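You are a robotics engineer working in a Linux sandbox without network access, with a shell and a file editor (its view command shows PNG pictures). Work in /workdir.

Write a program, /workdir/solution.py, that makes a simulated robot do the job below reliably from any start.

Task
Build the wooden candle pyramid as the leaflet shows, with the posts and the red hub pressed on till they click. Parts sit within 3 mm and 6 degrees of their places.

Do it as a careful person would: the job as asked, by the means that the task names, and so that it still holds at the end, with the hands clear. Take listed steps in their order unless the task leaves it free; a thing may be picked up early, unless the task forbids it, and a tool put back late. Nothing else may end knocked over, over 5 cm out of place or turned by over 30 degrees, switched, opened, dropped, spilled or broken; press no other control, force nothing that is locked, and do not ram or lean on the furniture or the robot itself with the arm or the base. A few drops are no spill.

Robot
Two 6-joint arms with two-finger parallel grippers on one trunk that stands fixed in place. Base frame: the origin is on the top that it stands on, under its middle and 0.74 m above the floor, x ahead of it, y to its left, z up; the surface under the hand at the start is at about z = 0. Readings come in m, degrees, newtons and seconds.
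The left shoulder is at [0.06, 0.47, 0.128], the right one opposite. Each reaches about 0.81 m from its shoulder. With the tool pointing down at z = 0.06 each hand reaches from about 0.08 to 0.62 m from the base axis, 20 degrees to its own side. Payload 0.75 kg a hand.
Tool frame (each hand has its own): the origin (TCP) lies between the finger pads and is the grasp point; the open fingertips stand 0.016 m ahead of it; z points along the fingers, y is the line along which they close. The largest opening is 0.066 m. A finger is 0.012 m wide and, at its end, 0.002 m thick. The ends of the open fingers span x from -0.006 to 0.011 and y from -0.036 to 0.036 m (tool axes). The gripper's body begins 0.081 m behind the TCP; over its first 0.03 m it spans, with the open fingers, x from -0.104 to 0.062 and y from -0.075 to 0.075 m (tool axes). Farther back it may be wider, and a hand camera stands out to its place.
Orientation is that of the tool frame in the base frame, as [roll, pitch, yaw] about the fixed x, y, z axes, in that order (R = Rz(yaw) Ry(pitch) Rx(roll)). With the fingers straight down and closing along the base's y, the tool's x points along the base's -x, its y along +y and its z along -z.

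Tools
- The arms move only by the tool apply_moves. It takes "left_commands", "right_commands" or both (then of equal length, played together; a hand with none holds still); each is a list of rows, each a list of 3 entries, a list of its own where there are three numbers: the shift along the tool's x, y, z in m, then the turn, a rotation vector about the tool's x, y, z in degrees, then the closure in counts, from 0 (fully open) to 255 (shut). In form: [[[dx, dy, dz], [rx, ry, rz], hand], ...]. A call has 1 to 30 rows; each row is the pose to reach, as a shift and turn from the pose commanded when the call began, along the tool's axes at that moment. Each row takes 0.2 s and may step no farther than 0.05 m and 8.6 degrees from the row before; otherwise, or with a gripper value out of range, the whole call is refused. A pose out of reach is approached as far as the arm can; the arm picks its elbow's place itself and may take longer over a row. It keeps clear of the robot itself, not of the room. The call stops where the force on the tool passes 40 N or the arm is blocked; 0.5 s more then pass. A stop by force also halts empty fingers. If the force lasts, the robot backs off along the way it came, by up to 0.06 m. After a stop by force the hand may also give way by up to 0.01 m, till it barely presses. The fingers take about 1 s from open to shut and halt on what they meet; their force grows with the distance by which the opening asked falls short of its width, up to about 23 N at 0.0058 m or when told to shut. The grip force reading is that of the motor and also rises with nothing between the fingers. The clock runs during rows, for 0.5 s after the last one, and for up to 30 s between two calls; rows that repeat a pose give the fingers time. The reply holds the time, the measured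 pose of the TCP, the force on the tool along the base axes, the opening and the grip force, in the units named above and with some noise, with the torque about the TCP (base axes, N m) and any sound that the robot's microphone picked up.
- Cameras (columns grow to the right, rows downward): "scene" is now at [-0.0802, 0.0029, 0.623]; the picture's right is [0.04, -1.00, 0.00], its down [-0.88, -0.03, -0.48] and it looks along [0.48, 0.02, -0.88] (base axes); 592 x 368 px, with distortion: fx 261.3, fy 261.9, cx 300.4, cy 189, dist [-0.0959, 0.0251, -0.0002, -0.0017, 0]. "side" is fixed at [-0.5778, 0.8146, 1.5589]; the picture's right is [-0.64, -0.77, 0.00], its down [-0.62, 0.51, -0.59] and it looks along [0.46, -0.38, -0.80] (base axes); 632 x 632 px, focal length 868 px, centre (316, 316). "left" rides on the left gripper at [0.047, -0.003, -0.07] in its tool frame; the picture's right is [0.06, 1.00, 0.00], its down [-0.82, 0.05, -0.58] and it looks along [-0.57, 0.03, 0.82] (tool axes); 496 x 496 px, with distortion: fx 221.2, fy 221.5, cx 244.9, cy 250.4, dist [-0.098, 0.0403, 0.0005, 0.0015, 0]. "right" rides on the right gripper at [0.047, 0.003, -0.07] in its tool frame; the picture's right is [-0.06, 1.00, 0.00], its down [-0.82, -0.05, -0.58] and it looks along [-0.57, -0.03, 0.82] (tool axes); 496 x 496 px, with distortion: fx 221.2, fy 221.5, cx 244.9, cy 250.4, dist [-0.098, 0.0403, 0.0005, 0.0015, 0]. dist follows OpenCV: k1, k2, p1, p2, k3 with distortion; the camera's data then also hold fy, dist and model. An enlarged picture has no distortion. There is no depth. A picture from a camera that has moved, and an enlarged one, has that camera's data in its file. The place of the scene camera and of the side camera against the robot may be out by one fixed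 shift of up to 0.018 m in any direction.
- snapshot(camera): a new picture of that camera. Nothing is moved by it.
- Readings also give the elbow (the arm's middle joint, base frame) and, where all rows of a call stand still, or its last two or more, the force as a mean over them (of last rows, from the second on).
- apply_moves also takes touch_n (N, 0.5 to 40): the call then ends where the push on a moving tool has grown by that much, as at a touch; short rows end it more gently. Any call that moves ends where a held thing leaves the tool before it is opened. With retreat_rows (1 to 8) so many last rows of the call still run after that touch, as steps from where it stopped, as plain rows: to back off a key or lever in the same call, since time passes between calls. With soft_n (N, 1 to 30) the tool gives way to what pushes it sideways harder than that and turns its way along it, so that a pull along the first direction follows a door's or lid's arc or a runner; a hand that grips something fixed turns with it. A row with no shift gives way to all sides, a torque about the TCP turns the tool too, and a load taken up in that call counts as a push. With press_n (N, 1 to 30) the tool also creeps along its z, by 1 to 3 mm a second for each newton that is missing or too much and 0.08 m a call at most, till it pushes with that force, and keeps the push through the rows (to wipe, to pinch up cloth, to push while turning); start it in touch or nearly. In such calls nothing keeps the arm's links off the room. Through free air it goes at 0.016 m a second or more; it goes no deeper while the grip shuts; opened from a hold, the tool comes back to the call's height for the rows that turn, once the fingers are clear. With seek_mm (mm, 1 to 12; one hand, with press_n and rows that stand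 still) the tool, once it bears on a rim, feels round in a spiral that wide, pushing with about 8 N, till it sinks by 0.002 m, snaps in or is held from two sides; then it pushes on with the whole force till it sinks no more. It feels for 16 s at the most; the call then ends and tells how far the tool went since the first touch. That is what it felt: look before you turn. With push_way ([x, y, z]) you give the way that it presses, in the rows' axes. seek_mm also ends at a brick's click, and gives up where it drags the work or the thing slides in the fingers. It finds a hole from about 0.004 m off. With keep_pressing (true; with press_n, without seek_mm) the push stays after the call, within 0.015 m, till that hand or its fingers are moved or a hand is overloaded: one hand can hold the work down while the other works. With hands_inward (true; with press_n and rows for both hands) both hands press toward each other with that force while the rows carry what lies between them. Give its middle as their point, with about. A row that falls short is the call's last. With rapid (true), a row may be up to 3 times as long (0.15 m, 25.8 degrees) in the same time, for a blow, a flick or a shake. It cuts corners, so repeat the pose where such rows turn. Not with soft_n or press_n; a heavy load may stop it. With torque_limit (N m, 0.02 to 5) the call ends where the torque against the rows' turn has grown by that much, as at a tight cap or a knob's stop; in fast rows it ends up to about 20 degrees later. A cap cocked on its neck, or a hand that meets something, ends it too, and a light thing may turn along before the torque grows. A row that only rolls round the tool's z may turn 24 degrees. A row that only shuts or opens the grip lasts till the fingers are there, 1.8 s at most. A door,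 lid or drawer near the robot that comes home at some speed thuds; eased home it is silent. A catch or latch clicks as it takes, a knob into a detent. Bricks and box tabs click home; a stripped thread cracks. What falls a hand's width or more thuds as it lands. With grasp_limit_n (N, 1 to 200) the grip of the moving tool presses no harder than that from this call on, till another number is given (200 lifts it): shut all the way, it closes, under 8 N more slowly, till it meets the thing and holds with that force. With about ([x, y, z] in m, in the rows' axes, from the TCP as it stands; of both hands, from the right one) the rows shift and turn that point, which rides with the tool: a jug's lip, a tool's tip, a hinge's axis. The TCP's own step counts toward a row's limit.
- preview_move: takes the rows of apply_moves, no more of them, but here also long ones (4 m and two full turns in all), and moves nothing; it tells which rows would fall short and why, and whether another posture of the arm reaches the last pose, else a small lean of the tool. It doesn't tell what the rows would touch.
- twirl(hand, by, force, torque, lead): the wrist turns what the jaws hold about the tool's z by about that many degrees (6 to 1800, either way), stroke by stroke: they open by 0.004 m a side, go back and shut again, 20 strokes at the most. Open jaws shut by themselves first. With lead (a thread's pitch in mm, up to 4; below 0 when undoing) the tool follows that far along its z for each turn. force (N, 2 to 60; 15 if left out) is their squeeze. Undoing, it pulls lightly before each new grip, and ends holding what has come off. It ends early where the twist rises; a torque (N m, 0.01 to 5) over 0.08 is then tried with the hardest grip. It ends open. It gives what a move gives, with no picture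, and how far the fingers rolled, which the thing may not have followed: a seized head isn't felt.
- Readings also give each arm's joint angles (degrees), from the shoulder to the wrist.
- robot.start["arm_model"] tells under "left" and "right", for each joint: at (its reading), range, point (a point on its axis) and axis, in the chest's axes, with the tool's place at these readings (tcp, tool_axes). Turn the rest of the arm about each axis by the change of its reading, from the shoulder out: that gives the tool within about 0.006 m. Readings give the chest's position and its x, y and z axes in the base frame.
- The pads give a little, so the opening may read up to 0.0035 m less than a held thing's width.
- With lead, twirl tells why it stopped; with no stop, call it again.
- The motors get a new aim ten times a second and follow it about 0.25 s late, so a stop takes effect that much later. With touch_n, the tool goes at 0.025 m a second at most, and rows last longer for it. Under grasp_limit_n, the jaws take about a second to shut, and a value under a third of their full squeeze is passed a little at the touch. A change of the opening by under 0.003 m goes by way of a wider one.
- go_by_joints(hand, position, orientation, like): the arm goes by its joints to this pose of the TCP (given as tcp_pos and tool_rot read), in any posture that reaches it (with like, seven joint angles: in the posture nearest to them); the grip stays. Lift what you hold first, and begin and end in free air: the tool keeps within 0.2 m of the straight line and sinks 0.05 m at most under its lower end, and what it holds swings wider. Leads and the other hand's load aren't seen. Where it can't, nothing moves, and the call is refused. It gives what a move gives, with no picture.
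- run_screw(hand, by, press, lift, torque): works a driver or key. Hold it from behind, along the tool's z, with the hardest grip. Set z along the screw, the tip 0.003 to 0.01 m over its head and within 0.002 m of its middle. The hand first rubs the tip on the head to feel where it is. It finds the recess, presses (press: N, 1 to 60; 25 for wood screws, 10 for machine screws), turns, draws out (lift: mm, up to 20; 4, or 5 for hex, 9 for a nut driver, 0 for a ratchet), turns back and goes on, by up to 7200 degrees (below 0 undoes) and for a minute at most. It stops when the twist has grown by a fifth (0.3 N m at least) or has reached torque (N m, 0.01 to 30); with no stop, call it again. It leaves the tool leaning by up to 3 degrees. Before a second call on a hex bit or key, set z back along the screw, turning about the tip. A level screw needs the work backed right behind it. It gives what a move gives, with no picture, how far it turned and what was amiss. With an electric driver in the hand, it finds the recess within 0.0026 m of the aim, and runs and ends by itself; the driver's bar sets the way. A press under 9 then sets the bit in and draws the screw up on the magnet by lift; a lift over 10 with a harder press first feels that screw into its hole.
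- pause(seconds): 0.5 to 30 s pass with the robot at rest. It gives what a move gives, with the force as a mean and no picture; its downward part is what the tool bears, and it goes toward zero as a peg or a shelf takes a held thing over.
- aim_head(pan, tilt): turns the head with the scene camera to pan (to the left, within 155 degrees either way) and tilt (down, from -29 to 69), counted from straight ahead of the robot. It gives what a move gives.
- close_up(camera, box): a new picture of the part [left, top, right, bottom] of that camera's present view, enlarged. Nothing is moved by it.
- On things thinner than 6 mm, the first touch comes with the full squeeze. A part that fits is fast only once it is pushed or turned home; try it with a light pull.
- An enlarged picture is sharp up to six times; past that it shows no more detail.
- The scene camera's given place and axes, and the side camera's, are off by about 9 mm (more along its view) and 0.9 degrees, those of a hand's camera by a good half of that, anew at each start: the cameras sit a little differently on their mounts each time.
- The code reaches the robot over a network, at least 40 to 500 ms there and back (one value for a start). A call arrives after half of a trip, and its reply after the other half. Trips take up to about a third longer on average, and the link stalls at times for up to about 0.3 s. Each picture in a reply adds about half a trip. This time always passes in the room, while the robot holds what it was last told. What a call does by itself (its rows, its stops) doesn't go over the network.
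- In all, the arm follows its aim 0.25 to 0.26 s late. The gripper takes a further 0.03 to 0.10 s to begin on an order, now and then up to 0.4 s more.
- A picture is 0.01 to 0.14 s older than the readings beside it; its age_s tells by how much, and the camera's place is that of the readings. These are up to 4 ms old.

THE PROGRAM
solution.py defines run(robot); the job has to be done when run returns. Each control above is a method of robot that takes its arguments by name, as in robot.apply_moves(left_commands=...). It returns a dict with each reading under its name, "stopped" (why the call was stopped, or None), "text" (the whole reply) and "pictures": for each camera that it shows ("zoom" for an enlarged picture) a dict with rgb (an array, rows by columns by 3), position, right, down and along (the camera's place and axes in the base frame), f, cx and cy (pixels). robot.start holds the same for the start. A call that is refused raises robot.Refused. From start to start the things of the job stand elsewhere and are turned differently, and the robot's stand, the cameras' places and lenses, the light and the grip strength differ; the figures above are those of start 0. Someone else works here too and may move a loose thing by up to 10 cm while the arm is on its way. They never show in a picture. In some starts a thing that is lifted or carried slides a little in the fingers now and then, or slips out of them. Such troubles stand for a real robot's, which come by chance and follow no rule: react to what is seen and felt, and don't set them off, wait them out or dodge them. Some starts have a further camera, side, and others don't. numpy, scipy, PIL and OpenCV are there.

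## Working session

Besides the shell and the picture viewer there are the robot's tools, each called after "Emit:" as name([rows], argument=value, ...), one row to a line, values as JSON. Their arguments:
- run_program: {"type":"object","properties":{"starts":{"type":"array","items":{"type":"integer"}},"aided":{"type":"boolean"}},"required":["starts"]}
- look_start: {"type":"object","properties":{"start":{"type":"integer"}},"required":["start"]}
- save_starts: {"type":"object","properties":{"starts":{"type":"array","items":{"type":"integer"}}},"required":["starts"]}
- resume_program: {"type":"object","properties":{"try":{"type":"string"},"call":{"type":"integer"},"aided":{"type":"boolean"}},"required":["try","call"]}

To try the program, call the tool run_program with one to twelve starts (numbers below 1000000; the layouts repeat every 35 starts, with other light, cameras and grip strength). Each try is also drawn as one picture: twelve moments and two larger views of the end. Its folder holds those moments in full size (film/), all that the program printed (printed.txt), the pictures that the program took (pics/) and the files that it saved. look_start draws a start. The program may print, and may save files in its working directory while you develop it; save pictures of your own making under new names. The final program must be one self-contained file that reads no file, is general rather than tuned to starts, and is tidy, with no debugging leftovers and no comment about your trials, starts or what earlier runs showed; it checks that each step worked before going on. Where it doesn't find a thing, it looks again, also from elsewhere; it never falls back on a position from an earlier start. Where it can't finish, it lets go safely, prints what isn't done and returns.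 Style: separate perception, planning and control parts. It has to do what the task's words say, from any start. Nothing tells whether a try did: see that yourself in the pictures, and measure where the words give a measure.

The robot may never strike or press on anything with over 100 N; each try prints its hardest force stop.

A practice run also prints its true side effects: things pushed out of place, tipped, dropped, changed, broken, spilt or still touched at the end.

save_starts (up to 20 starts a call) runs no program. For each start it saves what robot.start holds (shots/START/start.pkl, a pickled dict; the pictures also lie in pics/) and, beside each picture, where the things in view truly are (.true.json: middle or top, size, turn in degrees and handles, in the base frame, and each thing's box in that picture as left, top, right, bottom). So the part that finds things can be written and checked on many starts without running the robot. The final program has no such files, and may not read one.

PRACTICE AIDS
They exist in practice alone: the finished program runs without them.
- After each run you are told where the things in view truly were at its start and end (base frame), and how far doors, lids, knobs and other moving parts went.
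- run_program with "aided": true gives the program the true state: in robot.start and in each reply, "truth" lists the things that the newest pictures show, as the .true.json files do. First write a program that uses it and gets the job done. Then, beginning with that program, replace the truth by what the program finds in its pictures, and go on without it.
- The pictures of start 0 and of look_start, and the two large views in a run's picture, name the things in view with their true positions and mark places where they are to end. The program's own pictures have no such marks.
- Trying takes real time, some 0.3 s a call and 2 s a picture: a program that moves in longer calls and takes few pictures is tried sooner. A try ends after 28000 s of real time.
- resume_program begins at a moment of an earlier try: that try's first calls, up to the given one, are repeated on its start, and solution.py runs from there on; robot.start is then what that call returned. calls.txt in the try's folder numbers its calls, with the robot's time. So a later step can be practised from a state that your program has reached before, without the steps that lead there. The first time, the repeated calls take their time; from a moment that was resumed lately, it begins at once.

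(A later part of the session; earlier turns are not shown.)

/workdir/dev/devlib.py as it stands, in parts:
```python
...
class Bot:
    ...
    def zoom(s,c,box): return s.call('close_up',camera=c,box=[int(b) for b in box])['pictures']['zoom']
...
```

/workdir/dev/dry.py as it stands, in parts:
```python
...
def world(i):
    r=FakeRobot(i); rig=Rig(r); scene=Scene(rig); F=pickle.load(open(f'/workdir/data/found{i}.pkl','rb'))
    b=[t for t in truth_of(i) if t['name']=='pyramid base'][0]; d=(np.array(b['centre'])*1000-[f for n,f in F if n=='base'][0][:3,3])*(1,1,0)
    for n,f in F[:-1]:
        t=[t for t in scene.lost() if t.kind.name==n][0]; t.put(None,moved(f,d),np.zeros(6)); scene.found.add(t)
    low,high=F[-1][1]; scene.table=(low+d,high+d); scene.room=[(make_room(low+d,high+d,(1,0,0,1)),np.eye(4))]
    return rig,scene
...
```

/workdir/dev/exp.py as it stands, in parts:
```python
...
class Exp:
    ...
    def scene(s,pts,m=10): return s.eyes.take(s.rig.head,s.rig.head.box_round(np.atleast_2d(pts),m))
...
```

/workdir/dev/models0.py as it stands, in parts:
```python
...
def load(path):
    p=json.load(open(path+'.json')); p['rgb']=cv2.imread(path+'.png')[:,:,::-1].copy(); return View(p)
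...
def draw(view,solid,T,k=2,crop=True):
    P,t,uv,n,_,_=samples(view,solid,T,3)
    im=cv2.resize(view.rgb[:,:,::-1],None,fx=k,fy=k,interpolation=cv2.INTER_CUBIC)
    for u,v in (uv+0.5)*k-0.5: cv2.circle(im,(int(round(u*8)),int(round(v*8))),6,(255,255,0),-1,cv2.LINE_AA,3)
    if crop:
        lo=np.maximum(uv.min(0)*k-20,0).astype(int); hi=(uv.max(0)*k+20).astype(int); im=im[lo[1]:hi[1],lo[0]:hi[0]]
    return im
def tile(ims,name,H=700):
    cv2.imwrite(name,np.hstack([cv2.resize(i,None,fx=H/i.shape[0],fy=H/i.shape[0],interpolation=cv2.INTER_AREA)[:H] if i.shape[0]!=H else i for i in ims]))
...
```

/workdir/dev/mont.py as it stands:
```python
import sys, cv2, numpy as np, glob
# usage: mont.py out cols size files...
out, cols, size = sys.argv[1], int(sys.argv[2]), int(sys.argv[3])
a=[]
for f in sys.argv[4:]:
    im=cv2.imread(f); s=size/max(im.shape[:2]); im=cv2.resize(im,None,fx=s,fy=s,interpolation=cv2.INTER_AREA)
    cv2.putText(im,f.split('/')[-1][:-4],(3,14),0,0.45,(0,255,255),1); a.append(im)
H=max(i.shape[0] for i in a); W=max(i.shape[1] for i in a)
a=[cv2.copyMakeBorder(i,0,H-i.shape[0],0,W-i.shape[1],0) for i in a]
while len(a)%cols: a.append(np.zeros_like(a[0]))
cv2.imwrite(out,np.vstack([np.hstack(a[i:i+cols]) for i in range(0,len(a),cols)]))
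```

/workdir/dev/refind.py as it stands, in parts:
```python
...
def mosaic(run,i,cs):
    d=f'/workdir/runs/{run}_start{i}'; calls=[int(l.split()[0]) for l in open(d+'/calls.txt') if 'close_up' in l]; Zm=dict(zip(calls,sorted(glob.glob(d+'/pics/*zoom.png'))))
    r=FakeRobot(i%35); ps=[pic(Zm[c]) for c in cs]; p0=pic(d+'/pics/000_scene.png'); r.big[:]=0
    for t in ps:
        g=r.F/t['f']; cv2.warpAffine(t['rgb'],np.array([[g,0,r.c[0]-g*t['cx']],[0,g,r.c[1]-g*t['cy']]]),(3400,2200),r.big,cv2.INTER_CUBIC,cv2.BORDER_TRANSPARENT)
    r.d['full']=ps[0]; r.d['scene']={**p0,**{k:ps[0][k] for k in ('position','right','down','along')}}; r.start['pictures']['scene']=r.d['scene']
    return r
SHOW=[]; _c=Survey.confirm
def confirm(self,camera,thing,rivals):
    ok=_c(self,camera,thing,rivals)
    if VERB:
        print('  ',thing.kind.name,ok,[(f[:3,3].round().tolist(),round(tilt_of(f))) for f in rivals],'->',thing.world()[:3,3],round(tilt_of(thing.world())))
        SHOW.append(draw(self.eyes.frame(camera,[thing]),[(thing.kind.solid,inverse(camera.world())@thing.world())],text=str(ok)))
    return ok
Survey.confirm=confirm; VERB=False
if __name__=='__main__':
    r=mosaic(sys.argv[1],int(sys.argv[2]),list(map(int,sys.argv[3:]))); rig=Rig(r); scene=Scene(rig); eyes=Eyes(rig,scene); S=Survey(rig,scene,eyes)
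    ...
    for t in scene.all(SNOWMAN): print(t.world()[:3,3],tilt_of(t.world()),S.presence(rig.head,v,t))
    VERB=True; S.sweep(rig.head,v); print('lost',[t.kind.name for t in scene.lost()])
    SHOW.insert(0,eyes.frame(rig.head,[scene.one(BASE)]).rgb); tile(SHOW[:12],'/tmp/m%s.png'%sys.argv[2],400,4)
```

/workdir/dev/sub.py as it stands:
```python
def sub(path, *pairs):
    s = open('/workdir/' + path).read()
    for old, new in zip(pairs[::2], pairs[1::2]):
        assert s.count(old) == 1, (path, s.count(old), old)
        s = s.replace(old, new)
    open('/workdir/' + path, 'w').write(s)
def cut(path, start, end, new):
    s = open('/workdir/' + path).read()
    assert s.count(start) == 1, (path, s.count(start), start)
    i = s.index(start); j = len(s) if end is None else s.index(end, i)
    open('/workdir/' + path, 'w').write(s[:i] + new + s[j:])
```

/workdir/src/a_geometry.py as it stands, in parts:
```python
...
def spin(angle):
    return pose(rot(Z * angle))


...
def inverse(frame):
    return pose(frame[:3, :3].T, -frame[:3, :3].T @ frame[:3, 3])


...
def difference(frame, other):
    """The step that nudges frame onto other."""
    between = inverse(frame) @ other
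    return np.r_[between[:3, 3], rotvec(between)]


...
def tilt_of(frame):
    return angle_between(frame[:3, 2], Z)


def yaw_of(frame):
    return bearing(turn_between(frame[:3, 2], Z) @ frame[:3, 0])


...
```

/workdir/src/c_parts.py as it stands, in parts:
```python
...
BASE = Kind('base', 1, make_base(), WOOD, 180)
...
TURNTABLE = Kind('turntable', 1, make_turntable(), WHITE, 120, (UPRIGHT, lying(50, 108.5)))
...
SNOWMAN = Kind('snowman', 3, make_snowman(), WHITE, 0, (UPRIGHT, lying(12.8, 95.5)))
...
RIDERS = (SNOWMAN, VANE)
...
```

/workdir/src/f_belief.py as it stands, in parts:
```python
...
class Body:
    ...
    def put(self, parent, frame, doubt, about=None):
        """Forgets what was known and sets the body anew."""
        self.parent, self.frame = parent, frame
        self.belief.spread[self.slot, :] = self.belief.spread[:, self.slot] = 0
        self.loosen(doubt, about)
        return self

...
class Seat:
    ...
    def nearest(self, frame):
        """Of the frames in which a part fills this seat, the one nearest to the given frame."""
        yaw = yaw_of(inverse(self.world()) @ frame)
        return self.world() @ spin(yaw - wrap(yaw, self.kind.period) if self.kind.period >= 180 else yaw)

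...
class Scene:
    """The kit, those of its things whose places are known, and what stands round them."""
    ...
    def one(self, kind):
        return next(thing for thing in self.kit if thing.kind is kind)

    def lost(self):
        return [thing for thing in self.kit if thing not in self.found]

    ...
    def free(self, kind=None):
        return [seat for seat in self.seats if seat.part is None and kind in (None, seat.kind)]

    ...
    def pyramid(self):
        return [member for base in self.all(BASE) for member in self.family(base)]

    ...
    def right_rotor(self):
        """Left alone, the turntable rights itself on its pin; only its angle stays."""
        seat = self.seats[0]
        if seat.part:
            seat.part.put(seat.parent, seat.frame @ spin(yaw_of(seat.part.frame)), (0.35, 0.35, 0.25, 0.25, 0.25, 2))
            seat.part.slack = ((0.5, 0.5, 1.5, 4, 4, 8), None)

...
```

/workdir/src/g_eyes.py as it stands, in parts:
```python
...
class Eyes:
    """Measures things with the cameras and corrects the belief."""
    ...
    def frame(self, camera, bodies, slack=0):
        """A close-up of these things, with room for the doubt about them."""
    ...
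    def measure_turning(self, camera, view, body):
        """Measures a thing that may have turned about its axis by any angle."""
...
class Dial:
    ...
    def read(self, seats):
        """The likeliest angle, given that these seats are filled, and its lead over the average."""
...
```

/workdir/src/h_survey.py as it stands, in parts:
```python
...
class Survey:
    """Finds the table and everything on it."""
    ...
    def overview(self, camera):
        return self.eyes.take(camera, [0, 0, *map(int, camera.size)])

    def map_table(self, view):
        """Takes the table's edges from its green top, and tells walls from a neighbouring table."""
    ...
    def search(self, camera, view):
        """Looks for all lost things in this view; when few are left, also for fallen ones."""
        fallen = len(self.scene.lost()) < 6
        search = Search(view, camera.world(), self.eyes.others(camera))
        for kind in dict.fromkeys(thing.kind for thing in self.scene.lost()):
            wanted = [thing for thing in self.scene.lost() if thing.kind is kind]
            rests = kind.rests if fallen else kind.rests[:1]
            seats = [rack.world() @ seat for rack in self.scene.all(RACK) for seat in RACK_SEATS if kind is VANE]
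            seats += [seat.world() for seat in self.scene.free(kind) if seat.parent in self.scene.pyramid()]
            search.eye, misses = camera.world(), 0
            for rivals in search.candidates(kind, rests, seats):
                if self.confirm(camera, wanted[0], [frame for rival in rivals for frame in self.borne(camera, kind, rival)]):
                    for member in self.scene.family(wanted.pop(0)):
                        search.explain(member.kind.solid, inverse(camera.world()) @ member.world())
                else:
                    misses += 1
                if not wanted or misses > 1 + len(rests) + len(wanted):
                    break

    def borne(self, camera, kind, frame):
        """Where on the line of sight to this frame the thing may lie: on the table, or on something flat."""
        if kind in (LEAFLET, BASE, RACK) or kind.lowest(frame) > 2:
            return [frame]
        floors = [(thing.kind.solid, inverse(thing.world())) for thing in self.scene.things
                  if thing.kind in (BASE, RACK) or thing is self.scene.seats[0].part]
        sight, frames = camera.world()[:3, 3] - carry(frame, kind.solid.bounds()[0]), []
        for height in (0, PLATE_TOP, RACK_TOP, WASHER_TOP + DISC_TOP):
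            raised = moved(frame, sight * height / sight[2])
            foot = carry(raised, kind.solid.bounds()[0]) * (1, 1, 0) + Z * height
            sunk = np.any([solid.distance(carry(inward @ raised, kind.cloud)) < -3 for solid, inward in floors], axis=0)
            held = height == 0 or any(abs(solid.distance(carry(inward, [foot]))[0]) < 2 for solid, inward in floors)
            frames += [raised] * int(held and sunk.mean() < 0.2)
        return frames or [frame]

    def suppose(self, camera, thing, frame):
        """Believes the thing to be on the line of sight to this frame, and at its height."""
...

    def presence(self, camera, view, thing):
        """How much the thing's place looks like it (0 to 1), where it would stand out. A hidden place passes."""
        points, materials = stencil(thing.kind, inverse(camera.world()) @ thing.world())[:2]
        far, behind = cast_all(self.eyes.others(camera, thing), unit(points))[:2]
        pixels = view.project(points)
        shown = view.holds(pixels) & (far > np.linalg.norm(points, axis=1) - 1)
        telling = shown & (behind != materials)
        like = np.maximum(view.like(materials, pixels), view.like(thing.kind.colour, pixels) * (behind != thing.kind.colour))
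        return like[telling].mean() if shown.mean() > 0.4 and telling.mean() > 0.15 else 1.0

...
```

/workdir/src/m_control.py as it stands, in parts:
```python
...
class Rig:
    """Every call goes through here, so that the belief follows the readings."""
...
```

```bash
cd /workdir; cat src/d_vision.py; cat dev/w5.py; cat dev/fake.py
```

```text
# ======================================================================================
# Perception: pictures, and fitting a solid's outline to them
# ======================================================================================

def ramp(value, width):
    return 0.5 + 0.5 * np.tanh(value / (2 * width))


class Palette:
    """One camera's colour cast, taken from the green of the table, and how dim white may look in it."""

    def __init__(self, rgb, dimmest):
        self.cast, self.dimmest = np.array([-0.17, -0.2], np.float32), dimmest
        for _ in range(3):
            red, blue, light = self.tones(rgb[::3, ::3])
            green = (red < 0.09) & (np.abs(blue) < 0.14) & (light > 3.8)
            if green.mean() > 0.03:
                self.cast += [np.median(red[green]), np.median(blue[green])]

    def tones(self, rgb):
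        logs = np.log(rgb.astype(np.float32) + 6)
        return logs[..., 0] - logs[..., 1] - self.cast[0], logs[..., 2] - logs[..., 1] - self.cast[1], logs.max(-1)

    def likeness(self, rgb):
        """For each material, how much each pixel looks like it (0 to 1)."""
        rgb = cv2.GaussianBlur(rgb, (0, 0), 0.6)
        red, blue, light = self.tones(rgb)
        glare, burnt = ramp(light - 5.5, 0.02), ramp(rgb[..., 1] - np.float32(240), 4)
        grey = ramp(red - 0.1, 0.02) * ramp(0.38 - red, 0.03) * ramp(blue + 0.07, 0.03)
        dark = ramp(4.1 - light, 0.1)
        looks = np.empty((11,) + red.shape, np.float32)
        looks[TABLE] = ramp(0.12 - red, 0.02) * ramp(blue + 0.25, 0.04) * (1 - glare)
        looks[WOOD] = (ramp(red - 0.23 + 0.15 * glare + 0.3 * burnt, 0.03) * ramp(0.72 - red, 0.04)
                       * ramp(0.02 + 0.15 * burnt - blue, 0.03) * ramp(blue + 0.62, 0.05))
        looks[RED] = ramp(red - 0.63, 0.05) * ramp(blue + 0.25, 0.05)
        looks[WHITE] = looks[PAPER] = np.maximum(grey, glare * ramp(blue + 0.07, 0.03)) * ramp(light - self.dimmest, 0.1)
        looks[BLACK] = looks[GRIPPER] = ramp(4.35 - light, 0.1) * ramp(0.5 - red, 0.05) * ramp(red - 0.07, 0.03)
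        looks[BRASS] = ramp(red - 0.05, 0.05) * ramp(-0.5 - blue + 0.3 * glare, 0.06)
        looks[STEEL] = ramp(red - 0.04, 0.03) * ramp(0.4 - red, 0.03) * ramp(blue + 0.15, 0.04)
        looks[HOLE] = np.maximum(dark, 0.4 * looks[RED])
        looks[BROWN] = ramp(red - 0.4, 0.03) * ramp(0.72 - red, 0.04) * ramp(blue + 0.24, 0.03)
        return looks


class View:
    """An undistorted picture. Points are given in the camera's frame."""

    def __init__(self, picture, palette):
        self.focal, self.centre = picture['f'], np.array([picture['cx'], picture['cy']])
        self.rgb = picture['rgb']
        if 'dist' in picture:
            lens = np.array([[self.focal, 0, self.centre[0]], [0, picture['fy'], self.centre[1]], [0, 0, 1]])
            plain = np.array([[self.focal, 0, self.centre[0]], [0, self.focal, self.centre[1]], [0, 0, 1]])
            self.rgb = cv2.undistort(self.rgb, lens, np.array(picture['dist']), None, plain)
        self.size = np.array(self.rgb.shape[1::-1])
        self.colour = cv2.cvtColor(self.rgb.astype(np.float32) / 255, cv2.COLOR_RGB2Lab)
        self.looks = palette.likeness(self.rgb)

    def project(self, points):
        return points[..., :2] / np.maximum(points[..., 2:], 1e-3) * self.focal + self.centre

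    def rays(self, pixels):
        return unit(np.c_[(pixels - self.centre) / self.focal, np.ones(len(pixels))])

    def holds(self, pixels, margin=3):
        return ((pixels >= margin) & (pixels < self.size - 1 - margin)).all(-1)

    def like(self, material, pixels):
        column, row = np.moveaxis(np.clip(np.rint(pixels), 0, self.size - 1).astype(int), -1, 0)
        return self.looks[material, row, column]


def cast_all(bodies, rays):
    """Distance, material, normal and index of the first of the (solid, frame) pairs on each ray."""
    count = len(rays)
    far, material, normal, which = np.full(count, np.inf), np.full(count, TABLE), np.zeros((count, 3)), np.full(count, -1)
    for index, (solid, frame) in enumerate(bodies):
        middle, radius = solid.bounds()
        middle = carry(frame, middle)
        near = np.flatnonzero(middle @ middle - np.maximum(rays @ middle, 0) ** 2 < radius ** 2)
        if len(near):
            reach, stuff, facing = solid.cast(inverse(frame)[:3, 3], rays[near] @ frame[:3, :3])
            first = reach < far[near]
            near = near[first]
            far[near], material[near], normal[near], which[near] = reach[first], stuff[first], facing[first], index
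    return far, material, normal, which


class Outline:
    """Points on the visible edges of a solid in one view, with the material on either side."""

    def __init__(self, view, solid, frame, others=(), count=260):
        self.view = view
        eye = inverse(frame)[:3, 3]
        scale = norm(carry(frame, solid.bounds()[0])) / view.focal
        points, tangents = solid.contours(eye, max(2.5 * scale, solid.bounds()[1] / 45))
        keep = view.holds(view.project(carry(frame, points)))
        points, tangents = points[keep], tangents[keep]
        keep = solid.cast(eye, unit(points - eye))[0] > np.linalg.norm(points - eye, axis=1) - 0.6
        points, tangents = points[keep], tangents[keep]
        seen = carry(frame, points)
        pixels = view.project(seen)
        along = unit(view.project(carry(frame, points + 0.1 * tangents)) - pixels)
        normals = np.c_[-along[:, 1], along[:, 0]]
        bodies = [(solid, frame), *others]
        back, front = (cast_all(bodies, view.rays(pixels + side * normals)) for side in (-0.8, 0.8))
        distance = np.linalg.norm(seen, axis=1)
        hidden = np.zeros(len(points), bool)
        for side in (-3, 3) if len(others) else ():
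            far, material = cast_all(others, view.rays(pixels + side * normals))[:2]
            hidden |= (far < distance - 1.5) | ((material == GRIPPER) & (far < distance + 12))
        with np.errstate(invalid='ignore'):
            step = np.abs(back[0] - front[0]) > 5
        crease = (back[2] * front[2]).sum(1) < 0.45
        shows = (back[1] != front[1]) | ((step | crease) & (back[1] != GRIPPER))
        keep = np.flatnonzero(shows & ~hidden & ((back[3] == 0) | (front[3] == 0)))
        keep = keep[np.linspace(0, len(keep) - 1, min(count, len(keep))).astype(int)]
        self.points, self.pixels, self.normals = points[keep], pixels[keep], normals[keep]
        self.sides = np.c_[back[1][keep], front[1][keep]]
        self.own = np.c_[back[3][keep] == 0, front[3][keep] == 0]
        self.plain = self.sides[:, 0] == self.sides[:, 1]
        self.frame, self.scale = frame, scale

    def search(self, reach, choices=4):
        """Finds the likeliest picture edges across each point."""
        view, steps = self.view, np.arange(-reach - 3, reach + 4)
        line = self.pixels[:, None] + self.normals[:, None] * steps[:, None]
        along = np.c_[self.normals[:, 1], -self.normals[:, 0]][:, None]
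        colour = sum(cv2.remap(view.colour, (line + along * aside).astype(np.float32), None, cv2.INTER_LINEAR,
                               borderMode=cv2.BORDER_REPLICATE) for aside in (-1.5, 0, 1.5)) / 3
        slope = np.linalg.norm((colour[:, 2:] - colour[:, :-2]) * (0.6, 1, 1), axis=2)
        before, peak, after = slope[:, 1:-3], slope[:, 2:-2], slope[:, 3:-1]
        offset = steps[3:-3] + np.clip(0.5 * (before - after) / np.minimum(before - 2 * peak + after, -1e-6), -0.5, 0.5)
        score = ((peak >= before) & (peak > after) & (peak > 1.2)) * peak / (peak + 4)
        length = 2 * reach + 1
        for side, starts in enumerate(((0, 1, 2), (4, 5, 6))):
            mine, theirs = (view.like(self.sides[:, k, None], line) for k in (side, 1 - side))
            near = np.max([mine[:, k:k + length] for k in starts], axis=0)
            alien = 1 - np.min([theirs[:, k:k + length] for k in starts], axis=0)
            score = score * np.where(self.own[:, side, None], 0.1 + 0.9 * near, 0.15 + 0.85 * np.maximum(near, 0.6 * alien))
        lighter = colour[:, 5:-1, 0] - colour[:, 1:-5, 0]
        gloomy = np.isin(self.sides, (HOLE, BLACK, GRIPPER)).astype(int)
        score = score * np.where(lighter * (gloomy[:, :1] - gloomy[:, 1:]) < 0, 0.2, 1)
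        score = score * np.where(self.plain, 0.5, 1)[:, None]
        best = np.argsort(-score / (1 + (offset / reach) ** 2), axis=1)[:, :choices]
        self.offsets, self.scores = np.take_along_axis(offset, best, 1), np.take_along_axis(score, best, 1)
        return self

    def misses(self, frame, blur):
        """Each point's distance from its best edge, that edge's score, and how a step moves the point."""
        seen = carry(frame, self.points)
        gaps = self.offsets - ((self.view.project(seen) - self.pixels) * self.normals).sum(1)[:, None]
        best = (self.scores / (1 + (gaps / blur) ** 2)).argmax(1)[:, None]
        gain = self.view.focal / seen[:, 2:]
        push = (gain * np.c_[self.normals, -(self.normals * seen[:, :2]).sum(1) / seen[:, 2]]) @ frame[:3, :3]
        return (np.take_along_axis(gaps, best, 1)[:, 0], np.take_along_axis(self.scores, best, 1)[:, 0],
                np.c_[push, np.radians(np.cross(self.points, push))])

    def scan(self, offsets, width):
        """How well the colours on both sides of the outline agree with each shift (camera frame)."""
        use = np.flatnonzero(~self.plain)
        use = use[::max(1, len(use) // 70)]
        if len(use) < 6:
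            return np.zeros(len(offsets))
        pixels = self.view.project(carry(self.frame, self.points[use]) + offsets[:, None])
        agree = 1
        for side, sign in enumerate((-1, 1)):
            probe = pixels + sign * width * self.normals[use]
            mine, theirs = (self.view.like(self.sides[use, k], probe) for k in (side, 1 - side))
            agree = agree * np.where(self.own[use, side], mine, np.maximum(mine, 0.6 * (1 - theirs)))
        return (agree * self.view.holds(pixels)).mean(1)


class Fit:
    """A solid's frame in the camera, refined on its edges from a start and a Gaussian prior."""

    ROUNDS = ((12, (8, 5, 3)), (6, (3, 2, 1.5)), (3, (1.2, 0.9, 0.9)))

    def __init__(self, sights, prior, spread, start=None, rounds=ROUNDS):
        self.frame = prior if start is None else start
        self.support, self.count, self.surprise = 0.0, 0, 0.0
        stiffness = np.linalg.inv(spread)
        for reach, blurs in rounds:
            outlines = [Outline(view, solid, self.frame, others) for view, solid, others in sights]
            self.outlines = outlines = [line.search(reach) for line in outlines if len(line.points) >= 8]
            if not outlines:
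                self.support = 0.0
                return
            for blur in blurs:
                gap, score, slopes = map(np.concatenate, zip(*(line.misses(self.frame, blur) for line in outlines)))
                weight = score / (1 + (gap / blur) ** 2) ** 2 * min(1, 30 / len(gap))
                self.information, pull = slopes.T @ (slopes * weight[:, None]), slopes.T @ (weight * gap)
                step = np.linalg.solve(self.information + stiffness, pull + stiffness @ difference(self.frame, prior))
                self.frame, self.pull = nudge(self.frame, step), pull - self.information @ step
        worth = np.where(np.concatenate([line.plain for line in outlines]), 0.3, 1)
        found = np.minimum(score / worth.clip(0.5) / 0.35, 1) / (1 + (gap / 1.3) ** 4)
        self.support, self.count = float(found @ worth / worth.sum()), float(worth.sum())
        step = difference(prior, self.frame)
        self.surprise = float(np.sqrt(step @ stiffness @ step))

    def merit(self):
        return self.support * self.count / (self.count + 10) - 0.002 * self.surprise ** 2

    def trusted(self):
        return self.support > 0.5 and self.count >= 14 and self.surprise < 7
exec(open('/workdir/dev/lib.py').read()); exec(open('/workdir/dev/fake.py').read())
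_fit=Eyes.fit; SHOW=[]
def fit_logged(self,camera,view,body,change=np.eye(4)):
    prior=self.belief.between(camera,body)[0]; t=time.time(); f=_fit(self,camera,view,body,change)
    if VERB or not f.trusted() or f.support<.65 and body.kind is not LEAFLET:
        print(f'  fit {body.kind.name} sup {f.support:.2f} n {f.count:.0f} sur {f.surprise:.1f}',body.world()[:3,3],difference(prior,f.frame),f'{time.time()-t:.1f}s')
        SHOW.append(draw(view,[(body.kind.solid,f.frame)],others=self.others(camera,body),text=f'{i} {body.kind.name} {f.support:.2f}'))
    return f
Eyes.fit=fit_logged
VERB=sys.argv[1]=='v'
for i in map(int,sys.argv[2:]):
    t=time.time(); r=FakeRobot(i); rig=Rig(r); scene=Scene(rig); eyes=Eyes(rig,scene); S=Survey(rig,scene,eyes)
    v=S.overview(rig.head); S.map_table(v); S.sweep(rig.head,v)
    T={x['name']:x['yaw'] for x in truth_of(i)}; old=dict(pickle.load(open(f'data/found{i}.pkl','rb')))
    t1=time.time(); g=[x.kind.name for x in scene.loose() if S.presence(rig.head,v,x)<.45]
    print(i,'lost',[x.kind.name for x in scene.lost()],r.n,f'{t1-t:.0f}s','yaw err %.1f %.1f %.1f'%(wrap(yaw_of(scene.one(BASE).world())-T['pyramid base'],180),wrap(yaw_of(scene.one(TURNTABLE).world())-T.get('turntable',0),120),wrap(yaw_of(scene.one(HUB).world())-yaw_of(old['hub']),60)),'gone',g,f'{time.time()-t1:.1f}s',flush=True)
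pickle.dump(SHOW,open(f'pics/show{sys.argv[2]}.pkl','wb'))
"""offline stand-in for the robot: scene close-ups from saved tiles"""
class FakeRobot:
    F=1100
    def __init__(s,i):
        s.d=d=pickle.load(open(f'/workdir/data/{i}.pkl','rb')); s.start={**d['start'],**d['reading'],'pictures':{c:d[c] for c in ('scene','left','right')}}; s.n=0
        s.c=np.array([1700,1100.]); s.big=np.zeros((2200,3400,3),np.uint8)
        for k,t in enumerate([d['full']]+d['tiles']):
            g=s.F/t['f']; M=np.array([[g,0,s.c[0]-g*t['cx']],[0,g,s.c[1]-g*t['cy']]])
            cv2.warpAffine(t['rgb'],M,(3400,2200),s.big,cv2.INTER_CUBIC,cv2.BORDER_TRANSPARENT)
    def close_up(s,camera,box):
        p=s.d['scene']; s.n+=1; K=np.array([[p['f'],0,p['cx']],[0,p['fy'],p['cy']],[0,0,1]])
        if box[2]-box[0]>580: return {'text':'','pictures':{'zoom':s.d['full']}}
        c=cv2.undistortPoints(np.array(box,float).reshape(2,1,2),K,np.array(p['dist']))[:,0]
        f=592/(c[1,0]-c[0,0]); h=int(f*(c[1,1]-c[0,1])); cx,cy=-f*c[0]; g=f/s.F
        src=s.big if g>.8 else cv2.GaussianBlur(s.big,(0,0),.35/g)
        rgb=cv2.warpAffine(src,np.array([[g,0,cx-g*s.c[0]],[0,g,cy-g*s.c[1]]]),(592,h),flags=cv2.INTER_CUBIC)
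        return {'text':'','pictures':{'zoom':dict(rgb=rgb,f=f,cx=cx,cy=cy,**{k:p[k] for k in('position','right','down','along')})}}
```

```bash
cd /workdir; history 2>/dev/null | tail -3; for s in 8 12 6; do echo == $s; grep -n "close_up\|aim_head" runs/027_start$s/calls.txt | tail -40 | cut -c1-110 | head -40; done | head -130
```

```text
== 8
414:414 562.5 s close_up
415:415 563.4 s close_up
416:416 564.2 s close_up
417:417 564.9 s close_up
418:418 565.4 s close_up
419:419 565.9 s close_up
420:420 566.5 s close_up
421:421 567.1 s close_up
422:422 567.4 s close_up
423:423 569.1 s close_up
424:424 572.3 s aim_head
425:425 572.3 s close_up
426:426 576.4 s close_up
427:427 576.9 s close_up
428:428 577.4 s close_up
429:429 578.2 s close_up
430:430 578.7 s close_up
431:431 579.2 s close_up
432:432 579.6 s close_up
433:433 580.5 s close_up
434:434 581.2 s close_up
435:435 582.0 s close_up
436:436 582.5 s close_up
437:437 583.1 s close_up
438:438 583.9 s close_up
439:439 584.5 s close_up
440:440 585.4 s close_up
441:441 586.0 s close_up
442:442 586.8 s close_up
443:443 587.5 s close_up
444:444 588.6 s close_up
445:445 589.2 s close_up
446:446 591.0 s aim_head
448:448 595.5 s close_up
449:449 600.2 s close_up
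450:450 602.8 s close_up
451:451 604.4 s close_up
452:452 608.9 s close_up
453:453 610.2 s close_up
454:454 612.3 s close_up
== 12
331:331 773.7 s close_up
332:332 775.4 s close_up
333:333 776.7 s close_up
335:335 782.8 s close_up
337:337 788.8 s close_up
338:338 794.9 s close_up
339:339 796.8 s close_up
340:340 798.3 s close_up
341:341 800.3 s close_up
342:342 801.7 s close_up
344:344 807.8 s close_up
345:345 813.5 s close_up
346:346 816.7 s close_up
347:347 818.9 s close_up
348:348 822.4 s close_up
349:349 824.3 s close_up
351:351 831.1 s close_up
353:353 847.7 s close_up
354:354 848.5 s close_up
355:355 850.1 s close_up
356:356 855.5 s close_up
357:357 857.9 s close_up
360:360 869.3 s close_up
362:362 872.8 s close_up
366:366 888.8 s close_up
367:367 892.7 s close_up
370:370 898.2 s close_up
372:372 902.6 s close_up
376:376 910.0 s close_up
378:378 914.1 s close_up
380:380 917.5 s close_up
385:385 925.5 s close_up
389:389 932.2 s close_up
390:390 934.2 s close_up
391:391 936.6 s close_up
393:393 944.6 s close_up
394:394 945.6 s close_up
395:395 948.3 s close_up
396:396 949.1 s close_up
397:397 950.3 s close_up
== 6
182:182 351.0 s close_up
184:184 354.8 s close_up
187:187 360.3 s close_up
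191:191 366.7 s close_up
192:192 372.4 s close_up
197:197 390.5 s close_up
199:199 394.4 s close_up
203:203 401.5 s close_up
205:205 408.0 s close_up
207:207 411.2 s close_up
211:211 417.9 s close_up
215:215 426.4 s close_up
216:216 428.6 s close_up
218:218 435.8 s close_up
220:220 438.3 s close_up
224:224 445.4 s close_up
226:226 451.9 s close_up
228:228 454.9 s close_up
235:235 466.9 s close_up
239:239 473.9 s close_up
246:246 487.7 s close_up
250:250 497.6 s close_up
251:251 498.4 s close_up
252:252 499.2 s close_up
253:253 502.7 s close_up
255:255 508.9 s close_up
257:257 511.6 s close_up
261:261 518.4 s close_up
263:263 524.9 s close_up
265:265 527.6 s close_up
269:269 533.9 s close_up
274:274 542.6 s close_up
282:282 556.0 s close_up
283:283 557.6 s close_up
284:284 558.4 s close_up
286:286 564.7 s close_up
287:287 565.5 s close_up
288:288 566.5 s close_up
289:289 567.2 s close_up
290:290 568.3 s close_up
```

```bash
cd /workdir; cat > dev/ovs.py <<'E'
"""python dev/ovs.py run start : lists head overviews (O) and tiles (t) by call"""
import sys,glob,json,numpy as np
d=f'/workdir/runs/{sys.argv[1]}_start{sys.argv[2]}'; calls=[int(l.split()[0]) for l in open(d+'/calls.txt') if 'close_up' in l]
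out=[]
for c,p in zip(calls,sorted(glob.glob(d+'/pics/*zoom.json'))):
    j=json.load(open(p))
    head=j['position'][2]>.58 and abs(j['position'][1])<.08 and j['position'][0]<0
    pan=round(np.degrees(np.arctan2(j['along'][1],j['along'][0])))
    if head: out.append(f"{c}:{j['f']:.0f}"+(f"p{pan}" if abs(pan)>5 else ''))
    elif j['f']<230: out.append(f"{c}:HAND")
print(' '.join(out))
E
for s in 8 12 6; do echo == $s; python dev/ovs.py 027 $s; done
```

```text
== 8
6:228 7:228 8:656 9:1030 10:1123 11:1074 12:1450 13:1402 14:1373 15:1460 16:1450 17:1316 18:1411 19:1353 20:1438 21:1379 22:1366 23:1376 24:1438 25:1412 26:1465 27:1461 28:1444 29:1460 30:599 31:604 32:564 33:1380 56:228 57:228 60:HAND 62:HAND 66:HAND 69:HAND 71:HAND 74:HAND 78:HAND 79:228 101:228 124:228 126:1144 127:228 128:1457 129:1465 130:1448 131:1457 132:1472 133:599 134:1488 135:1466 136:604 137:1468 138:1462 139:1440 140:1456 141:1471 142:564 143:564 144:1442 145:1454 146:1465 147:1456 148:554 149:553 151:228p35 152:1502p35 153:1500p35 154:1487p35 155:1475p35 156:1478p35 157:599p35 158:604p35 159:1502p35 160:1484p35 161:1488p35 162:1503p35 163:1475p35 164:564p35 165:564p35 166:554p35 167:553p35 169:228p-35 170:1375p-35 171:1323p-35 172:1345p-35 173:1373p-35 174:1403p-35 175:599p-35 176:604p-35 177:1397p-35 178:1390p-35 179:1370p-35 180:564p-35 181:564p-35 182:1396p-35 183:1414p-35 184:1405p-35 185:1392p-35 186:1372p-35 187:554p-35 188:553p-35 220:228 222:1144 223:228 224:1470 225:1449 226:1471 227:1456 228:1449 229:1479 230:599 231:604 232:1457 233:1449 234:1456 235:1472 236:1471 237:1450 238:564 239:1312 240:564 241:1465 242:1442 243:554 244:553 246:228p35 247:1486p35 248:1487p35 249:1472p35 250:1476p35 251:1487p35 252:599p35 253:604p35 254:1486p35 255:1486p35 256:1476p35 257:1484p35 258:1474p35 259:1488p35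 260:564p35 261:564p35 262:554p35 263:1371p35 264:553p35 266:228p-35 267:1345p-35 268:1375p-35 269:1394p-35 270:1311p-35 271:1409p-35 272:1333p-35 273:599p-35 274:604p-35 275:1390p-35 276:1397p-35 277:1373p-35 278:1427p-35 279:564p-35 280:564p-35 281:1397p-35 282:1394p-35 283:1372p-35 284:1410p-35 285:1392p-35 286:1403p-35 287:554p-35 288:553p-35 291:HAND 299:228 300:1144 301:1482 302:228 303:1450 304:1466 305:1457 306:1472 307:1468 308:1485 309:599 310:604 311:1466 312:1474 313:1456 314:1457 315:1450 316:1443 317:564 318:564 319:1465 320:1442 321:1442 322:554 323:553 325:228p35 326:1502p35 327:1486p35 328:1474p35 329:1487p35 330:1475p35 331:599p35 332:604p35 333:1486p35 334:1486p35 335:1484p35 336:1486p35 337:1475p35 338:1476p35 339:564p35 340:564p35 341:554p35 342:1384p35 343:553p35 345:228p-35 346:1345p-35 347:1323p-35 348:1373p-35 349:1396p-35 350:1409p-35 351:1333p-35 352:599p-35 353:604p-35 354:1422p-35 355:1407p-35 356:1405p-35 357:1381p-35 358:564p-35 359:564p-35 360:1372p-35 361:1394p-35 362:1414p-35 363:1397p-35 364:1373p-35 365:1392p-35 366:554p-35 367:553p-35 370:HAND 378:228 379:1144 380:1482 381:228 382:1471 383:1470 384:1449 385:1471 386:1471 387:1448 388:599 389:604 390:1470 391:1450 392:1450 393:1456 394:1465 395:1474 396:564 397:564 398:1452 399:1442 400:1459 401:1459 402:554 403:553 405:228p35 406:1486p35 407:1502p35 408:1474p35 409:1471p35 410:1484p35 411:1475p35 412:599p35 413:604p35 414:1486p35 415:1484p35 416:1486p35 417:1475p35 418:1476p35 419:1486p35 420:564p35 421:564p35 422:554p35 423:553p35 425:228p-35 426:1354p-35 427:1373p-35 428:1326p-35 429:1396p-35 430:1409p-35 431:1412p-35 432:599p-35 433:604p-35 434:1422p-35 435:1407p-35 436:564p-35 437:564p-35 438:1372p-35 439:1394p-35 440:1409p-35 441:1390p-35 442:1373p-35 443:1392p-35 444:554p-35 445:553p-35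 448:HAND
== 12
6:246 7:246 8:708 9:925 10:1122 11:1164 12:1332 13:1522 14:1563 15:1520 16:1579 17:1449 18:1568 19:1507 20:1490 21:1568 22:1415 23:1592 24:1457 25:1590 26:1596 49:246 50:246 53:HAND 55:HAND 59:HAND 61:HAND 63:HAND 67:HAND 71:HAND 72:246 93:246 112:246 134:246 137:1030 138:246 139:651 140:656 141:610 142:610 143:599 144:600 146:246p35 147:651p35 148:656p35 149:610p35 150:610p35 151:599p35 152:600p35 154:246p-35 155:651p-35 156:656p-35 157:610p-35 158:610p-35 159:599p-35 160:600p-35 179:246 207:246 209:HAND 216:HAND 219:HAND 227:HAND 229:HAND 235:HAND 237:246 239:HAND 253:246 256:1030 257:1599 258:246 259:651 260:656 261:610 262:610 263:599 264:600 266:246p35 267:651p35 268:656p35 269:610p35 270:610p35 271:599p35 272:600p35 274:246p-35 275:651p-35 276:656p-35 277:610p-35 278:610p-35 279:599p-35 280:600p-35 304:246 306:HAND 313:HAND 315:HAND 320:HAND 328:HAND 335:HAND 337:HAND 344:HAND 351:HAND 353:246 354:1030 355:246 356:1622 357:1622 367:246 390:246 391:246 393:1023 394:1605 395:246 396:1023 397:1605
== 6
6:250 7:250 8:687 9:1127 10:1162 11:1163 12:1577 13:1630 14:1533 15:1541 16:1553 17:1599 18:1477 19:1597 20:1614 21:1500 22:1531 23:1554 24:1541 25:1619 26:1516 49:250 50:250 55:HAND 60:HAND 62:HAND 64:HAND 69:HAND 74:250 104:250 126:250 149:250 170:250 192:250 216:250 226:HAND 228:HAND 235:HAND 246:250 250:250 251:1243 252:250 253:1609 263:HAND 265:HAND 269:HAND 274:HAND 283:250 284:250 286:1243 287:1609 288:250 289:1243 290:1609
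```

```bash
cd /workdir; export OMP_NUM_THREADS=1; python - <<'E'
exec(open('/workdir/dev/sub.py').read())
sub('src/h_survey.py',
'''            seats += [seat.world() for seat in self.scene.free(kind) if seat.parent in self.scene.pyramid()]
''','',
'''    def borne(self, camera, kind, frame):''',
'''    def search_seats(self, camera):
        """Looks whether lost parts are in fact in their seats."""
        for thing in self.scene.lost():
            seats = [seat for seat in self.scene.free(thing.kind) if seat.parent in self.scene.pyramid()]
            if seats:
                view = self.eyes.frame(camera, [seats[0].parent, *(self.suppose(camera, thing, seats[0].world()),)])
                if thing.kind in RIDERS:
                    self.scene.right_rotor()
                    self.eyes.measure_turning(camera, view, seats[0].parent)
                any(self.presence(camera, view, self.suppose(camera, thing, seat.world()), 0) > 0.6
                    and self.confirm(camera, thing, [seat.world()]) for seat in seats)

    def borne(self, camera, kind, frame):''',
'''    def presence(self, camera, view, thing):
        """How much the thing's place looks like it (0 to 1), where it would stand out. A hidden place passes."""''',
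'''    def presence(self, camera, view, thing, if_hidden=1):
        """How much the thing's place looks like it (0 to 1), where it would stand out."""''',
'''telling.mean() > 0.15 else 1.0''','''telling.mean() > 0.15 else if_hidden''')
E
python - <<'E'
import re
s=open('/workdir/dev/refind.py').read()
s=s.replace("VERB=True; S.sweep","VERB=True; _p=Survey.presence\n    def pr(self,c,v,t,*a):\n        r=_p(self,c,v,t,*a); print('   presence',t.kind.name,t.world()[:3,3].round(),round(float(r),2)); return r\n    Survey.presence=pr; S.search_seats(rig.head); print('seated',[s.kind.name for s in scene.seats if s.part]); scene.lost() and S.sweep")
open('/workdir/dev/refind.py','w').write(s)
E
python dev/refind.py 027 8 223 230 231 238 240 243 244; python dev/refind.py 027 12 258 259 260 261 262 263 264
```

```text
lost ['snowman', 'snowman', 'snowman'] seated []
seated []
   snowman False [([787.0, -20.0, -0.0], 0), ([776.0, -48.0, 13.0], 96)] -> [776.43 -48.17  12.8 ] 96
   snowman False [([16.0, -577.0, 13.0], 96)] -> [  15.91 -577.44   12.8 ] 96
   snowman False [([-48.0, -577.0, -0.0], 0), ([-22.0, -589.0, 13.0], 96)] -> [ -22.14 -588.81   12.8 ] 96
   snowman False [([166.0, -578.0, 13.0], 96)] -> [ 166.44 -578.01   12.8 ] 96
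   snowman False [([6.0, -589.0, -0.0], 0), ([-19.0, -571.0, 13.0], 96)] -> [   5.7  -589.14   -0.  ] 0
   snowman False [([785.0, -12.0, 13.0], 96)] -> [784.89 -12.15  12.8 ] 96
   snowman False [([773.0, 531.0, -0.0], 0), ([779.0, 560.0, 13.0], 96)] -> [778.94 560.36  12.8 ] 96
   snowman False [([787.0, -7.0, 13.0], 96)] -> [786.7   -7.42  12.8 ] 96
   snowman False [([784.0, -56.0, 13.0], 96)] -> [784.26 -55.75  12.8 ] 96
   snowman False [([797.0, -7.0, 13.0], 96)] -> [796.54  -6.51  12.8 ] 96
   snowman False [([494.0, 35.0, 13.0], 96), ([463.0, 34.0, -0.0], 0)] -> [494.31  34.8   12.8 ] 96
   snowman False [([61.0, 181.0, 13.0], 96)] -> [ 61.24 181.43  12.8 ] 96
   snowman False [([63.0, 150.0, 13.0], 96)] -> [ 63.28 149.66  12.8 ] 96
   snowman False [([73.0, 123.0, 13.0], 96)] -> [ 72.81 122.95  12.8 ] 96
   snowman False [([76.0, 223.0, 13.0], 96)] -> [ 76.36 223.31  12.8 ] 96
   snowman False [([67.0, 162.0, 13.0], 96)] -> [ 66.98 161.79  12.8 ] 96
   snowman False [([72.0, 173.0, 13.0], 96)] -> [ 71.8  173.13  12.8 ] 96
   snowman False [([70.0, 200.0, 13.0], 96)] -> [ 70.06 200.    12.8 ] 96
   snowman False [([784.0, 541.0, -0.0], 0), ([763.0, 565.0, 13.0], 96)] -> [783.5  540.61  -0.  ] 0
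   snowman False [([781.0, 529.0, 13.0], 96)] -> [780.52 528.71  12.8 ] 96
   snowman False [([781.0, 558.0, 13.0], 96)] -> [781.15 558.18  12.8 ] 96
   snowman False [([767.0, 594.0, 13.0], 96)] -> [767.07 593.77  12.8 ] 96
   snowman False [([776.0, 573.0, 13.0], 96)] -> [776.29 573.46  12.8 ] 96
   snowman False [([777.0, 557.0, 13.0], 96)] -> [777.31 557.3   12.8 ] 96
   snowman False [([765.0, 554.0, 13.0], 96)] -> [765.25 553.85  12.8 ] 96
   snowman False [([74.0, 156.0, 13.0], 96)] -> [ 73.54 155.95  12.8 ] 96
   snowman False [([69.0, 175.0, 13.0], 96)] -> [ 69.08 175.01  12.8 ] 96
   snowman False [([285.0, -575.0, 13.0], 96)] -> [ 285.43 -575.05   12.8 ] 96
   snowman False [([167.0, -577.0, 13.0], 96)] -> [ 166.98 -576.63   12.8 ] 96
   snowman False [([219.0, -577.0, 13.0], 96)] -> [ 218.53 -576.59   12.8 ] 96
   snowman False [([188.0, -579.0, 13.0], 96)] -> [ 188.24 -578.58   12.8 ] 96
   snowman False [([394.0, -573.0, 13.0], 96)] -> [ 393.62 -573.27   12.8 ] 96
   snowman False [([460.0, -575.0, 13.0], 96)] -> [ 459.79 -575.43   12.8 ] 96
   snowman False [([255.0, -575.0, 13.0], 96)] -> [ 255.24 -575.1    12.8 ] 96
   snowman False [([6.0, -591.0, -0.0], 0), ([-12.0, -577.0, 13.0], 96)] -> [   6.26 -590.94   -0.  ] 0
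   snowman False [([165.0, -580.0, 13.0], 96)] -> [ 164.81 -580.22   12.8 ] 96
   snowman False [([179.0, -589.0, 0.0], 0), ([205.0, -586.0, 13.0], 96)] -> [ 205.43 -586.23   12.8 ] 96
   snowman False [([14.0, -588.0, 13.0], 96)] -> [  14.41 -588.49   12.8 ] 96
   snowman False [([-37.0, -582.0, 13.0], 96)] -> [ -37.07 -581.85   12.8 ] 96
   snowman False [([227.0, -580.0, 13.0], 96)] -> [ 226.96 -579.64   12.8 ] 96
   snowman False [([283.0, -580.0, 13.0], 96)] -> [ 283.1  -579.83   12.8 ] 96
lost ['snowman', 'snowman', 'snowman']
lost ['snowman', 'snowman', 'snowman'] seated ['turntable']
   presence snowman [201. -43.  27.] 0.63
   snowman True [([201.0, -43.0, 27.0], 0)] -> [197.84 -41.53  27.06] 1
   presence snowman [194. -39.  27.] 0.08
   presence snowman [249. -18.  27.] 0.36
   presence snowman [204.  19.  27.] 0.49
   presence snowman [194. -39.  27.] 0.03
   presence snowman [250. -19.  27.] 0.37
   presence snowman [204.  19.  27.] 0.47
seated ['turntable']
   snowman False [([-61.0, 573.0, 0.0], 0), ([-64.0, 605.0, 13.0], 96)] -> [-64.22 604.68  12.8 ] 96
   snowman False [([-62.0, 567.0, 13.0], 96), ([-59.0, 593.0, 0.0], 0)] -> [-62.1  567.36  12.8 ] 96
   snowman False [([-56.0, 374.0, -0.0], 0), ([-63.0, 355.0, 13.0], 96)] -> [-56.07 373.63  -0.  ] 0
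   snowman False [([-12.0, -587.0, 13.0], 96)] -> [ -12.22 -586.55   12.8 ] 96
   snowman False [([-55.0, 576.0, 13.0], 96)] -> [-55.42 575.63  12.8 ] 96
   snowman False [([-72.0, -587.0, 13.0], 96)] -> [ -71.73 -587.42   12.8 ] 96
lost ['snowman', 'snowman']
```

```bash
cd /workdir; export OMP_NUM_THREADS=1; cat > /tmp/t.py <<'E'
import sys
A=sys.argv[:]; src=open('/workdir/dev/refind.py').read().split("if __name__")[0]; exec(src)
r=mosaic(A[1],int(A[2]),list(map(int,A[3:]))); rig=Rig(r); scene=Scene(rig); eyes=Eyes(rig,scene); S=Survey(rig,scene,eyes)
for h in rig.hands.values(): h.arm.joints=h.parking
v=S.overview(rig.head); S.map_table(v); S.search(rig.head,v)
print([(t.kind.name,t.world()[:3,3].round(1),round(tilt_of(t.world()),1),round(yaw_of(t.world()))) for t in scene.things if t.kind in (BASE,TURNTABLE)], scene.table)
tt=scene.one(TURNTABLE); b=scene.one(BASE); print(difference(scene.seats[0].nearest(tt.world()),tt.world()))
if not scene.seats[0].part: scene.seats[0].part=tt.put(b,scene.seats[0].frame@spin(yaw_of(inverse(b.world())@tt.world())),(1,1,1,1,1,2))
def show(txt):
    view=eyes.frame(rig.head,[tt]); e=inverse(rig.head.world())
    SHOW.append(draw(view,[(tt.kind.solid,e@tt.world())]+[(SNOWMAN.solid,e@s.world()) for s in scene.seats if s.kind is SNOWMAN],text=txt))
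show('before'); _p=Survey.presence
def pr(self,c,v,t,*a):
    r=_p(self,c,v,t,*a); print('   presence',t.kind.name,t.world()[:3,3].round(),round(float(r),2)); return r
Survey.presence=pr; VERB=True
S.search_seats(rig.head); show('after'); print('seated',[s.kind.name for s in scene.seats if s.part])
tile(SHOW[:8],'/tmp/m%s.png'%A[2],500,3)
E
python /tmp/t.py 027 8 223 230 231 238 240 243 244; python /tmp/t.py 027 12 258 259 260 261 262 263 264; python dev/mont.py /tmp/mm.png 1 1500 /tmp/m8.png /tmp/m12.png
```

```text
[('base', array([338.9,  26.4,   0. ]), 0.0, 91), ('turntable', array([356.1,  27.5,  -0. ]), 0.0, 1)] (array([ -61.08, -614.07,   -0.  ]), array([830.22, 633.74,   0.  ]))
[ 17.21   0.85 -19.    -0.01   0.     0.  ]
   presence snowman [321.  -2.  27.] 0.1
   presence snowman [373.  25.  27.] 0.0
   presence snowman [323.  56.  27.] 0.09
   presence snowman [319.  -2.  27.] 0.11
   presence snowman [373.  23.  27.] 0.01
   presence snowman [324.  57.  27.] 0.1
   presence snowman [319.  -1.  27.] 0.11
   presence snowman [373.  23.  27.] 0.01
   presence snowman [324.  57.  27.] 0.1
seated ['turntable']
[('base', array([213. , -10.4,   0. ]), 0.0, 80), ('turntable', array([212.3, -10.8,  20. ]), 0.4, -21)] (array([ -66.82, -610.46,   -0.  ]), array([806.23, 633.45,   0.  ]))
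[-0.52 -0.68  1.02 -0.02  0.39  0.  ]
   presence snowman [201. -43.  27.] 0.63
   snowman True [([201.0, -43.0, 27.0], 0)] -> [197.84 -41.53  27.06] 1
   presence snowman [194. -39.  27.] 0.08
   presence snowman [249. -18.  27.] 0.36
   presence snowman [204.  19.  27.] 0.49
   presence snowman [194. -39.  27.] 0.03
   presence snowman [250. -19.  27.] 0.37
   presence snowman [204.  19.  27.] 0.47
seated ['turntable']
```

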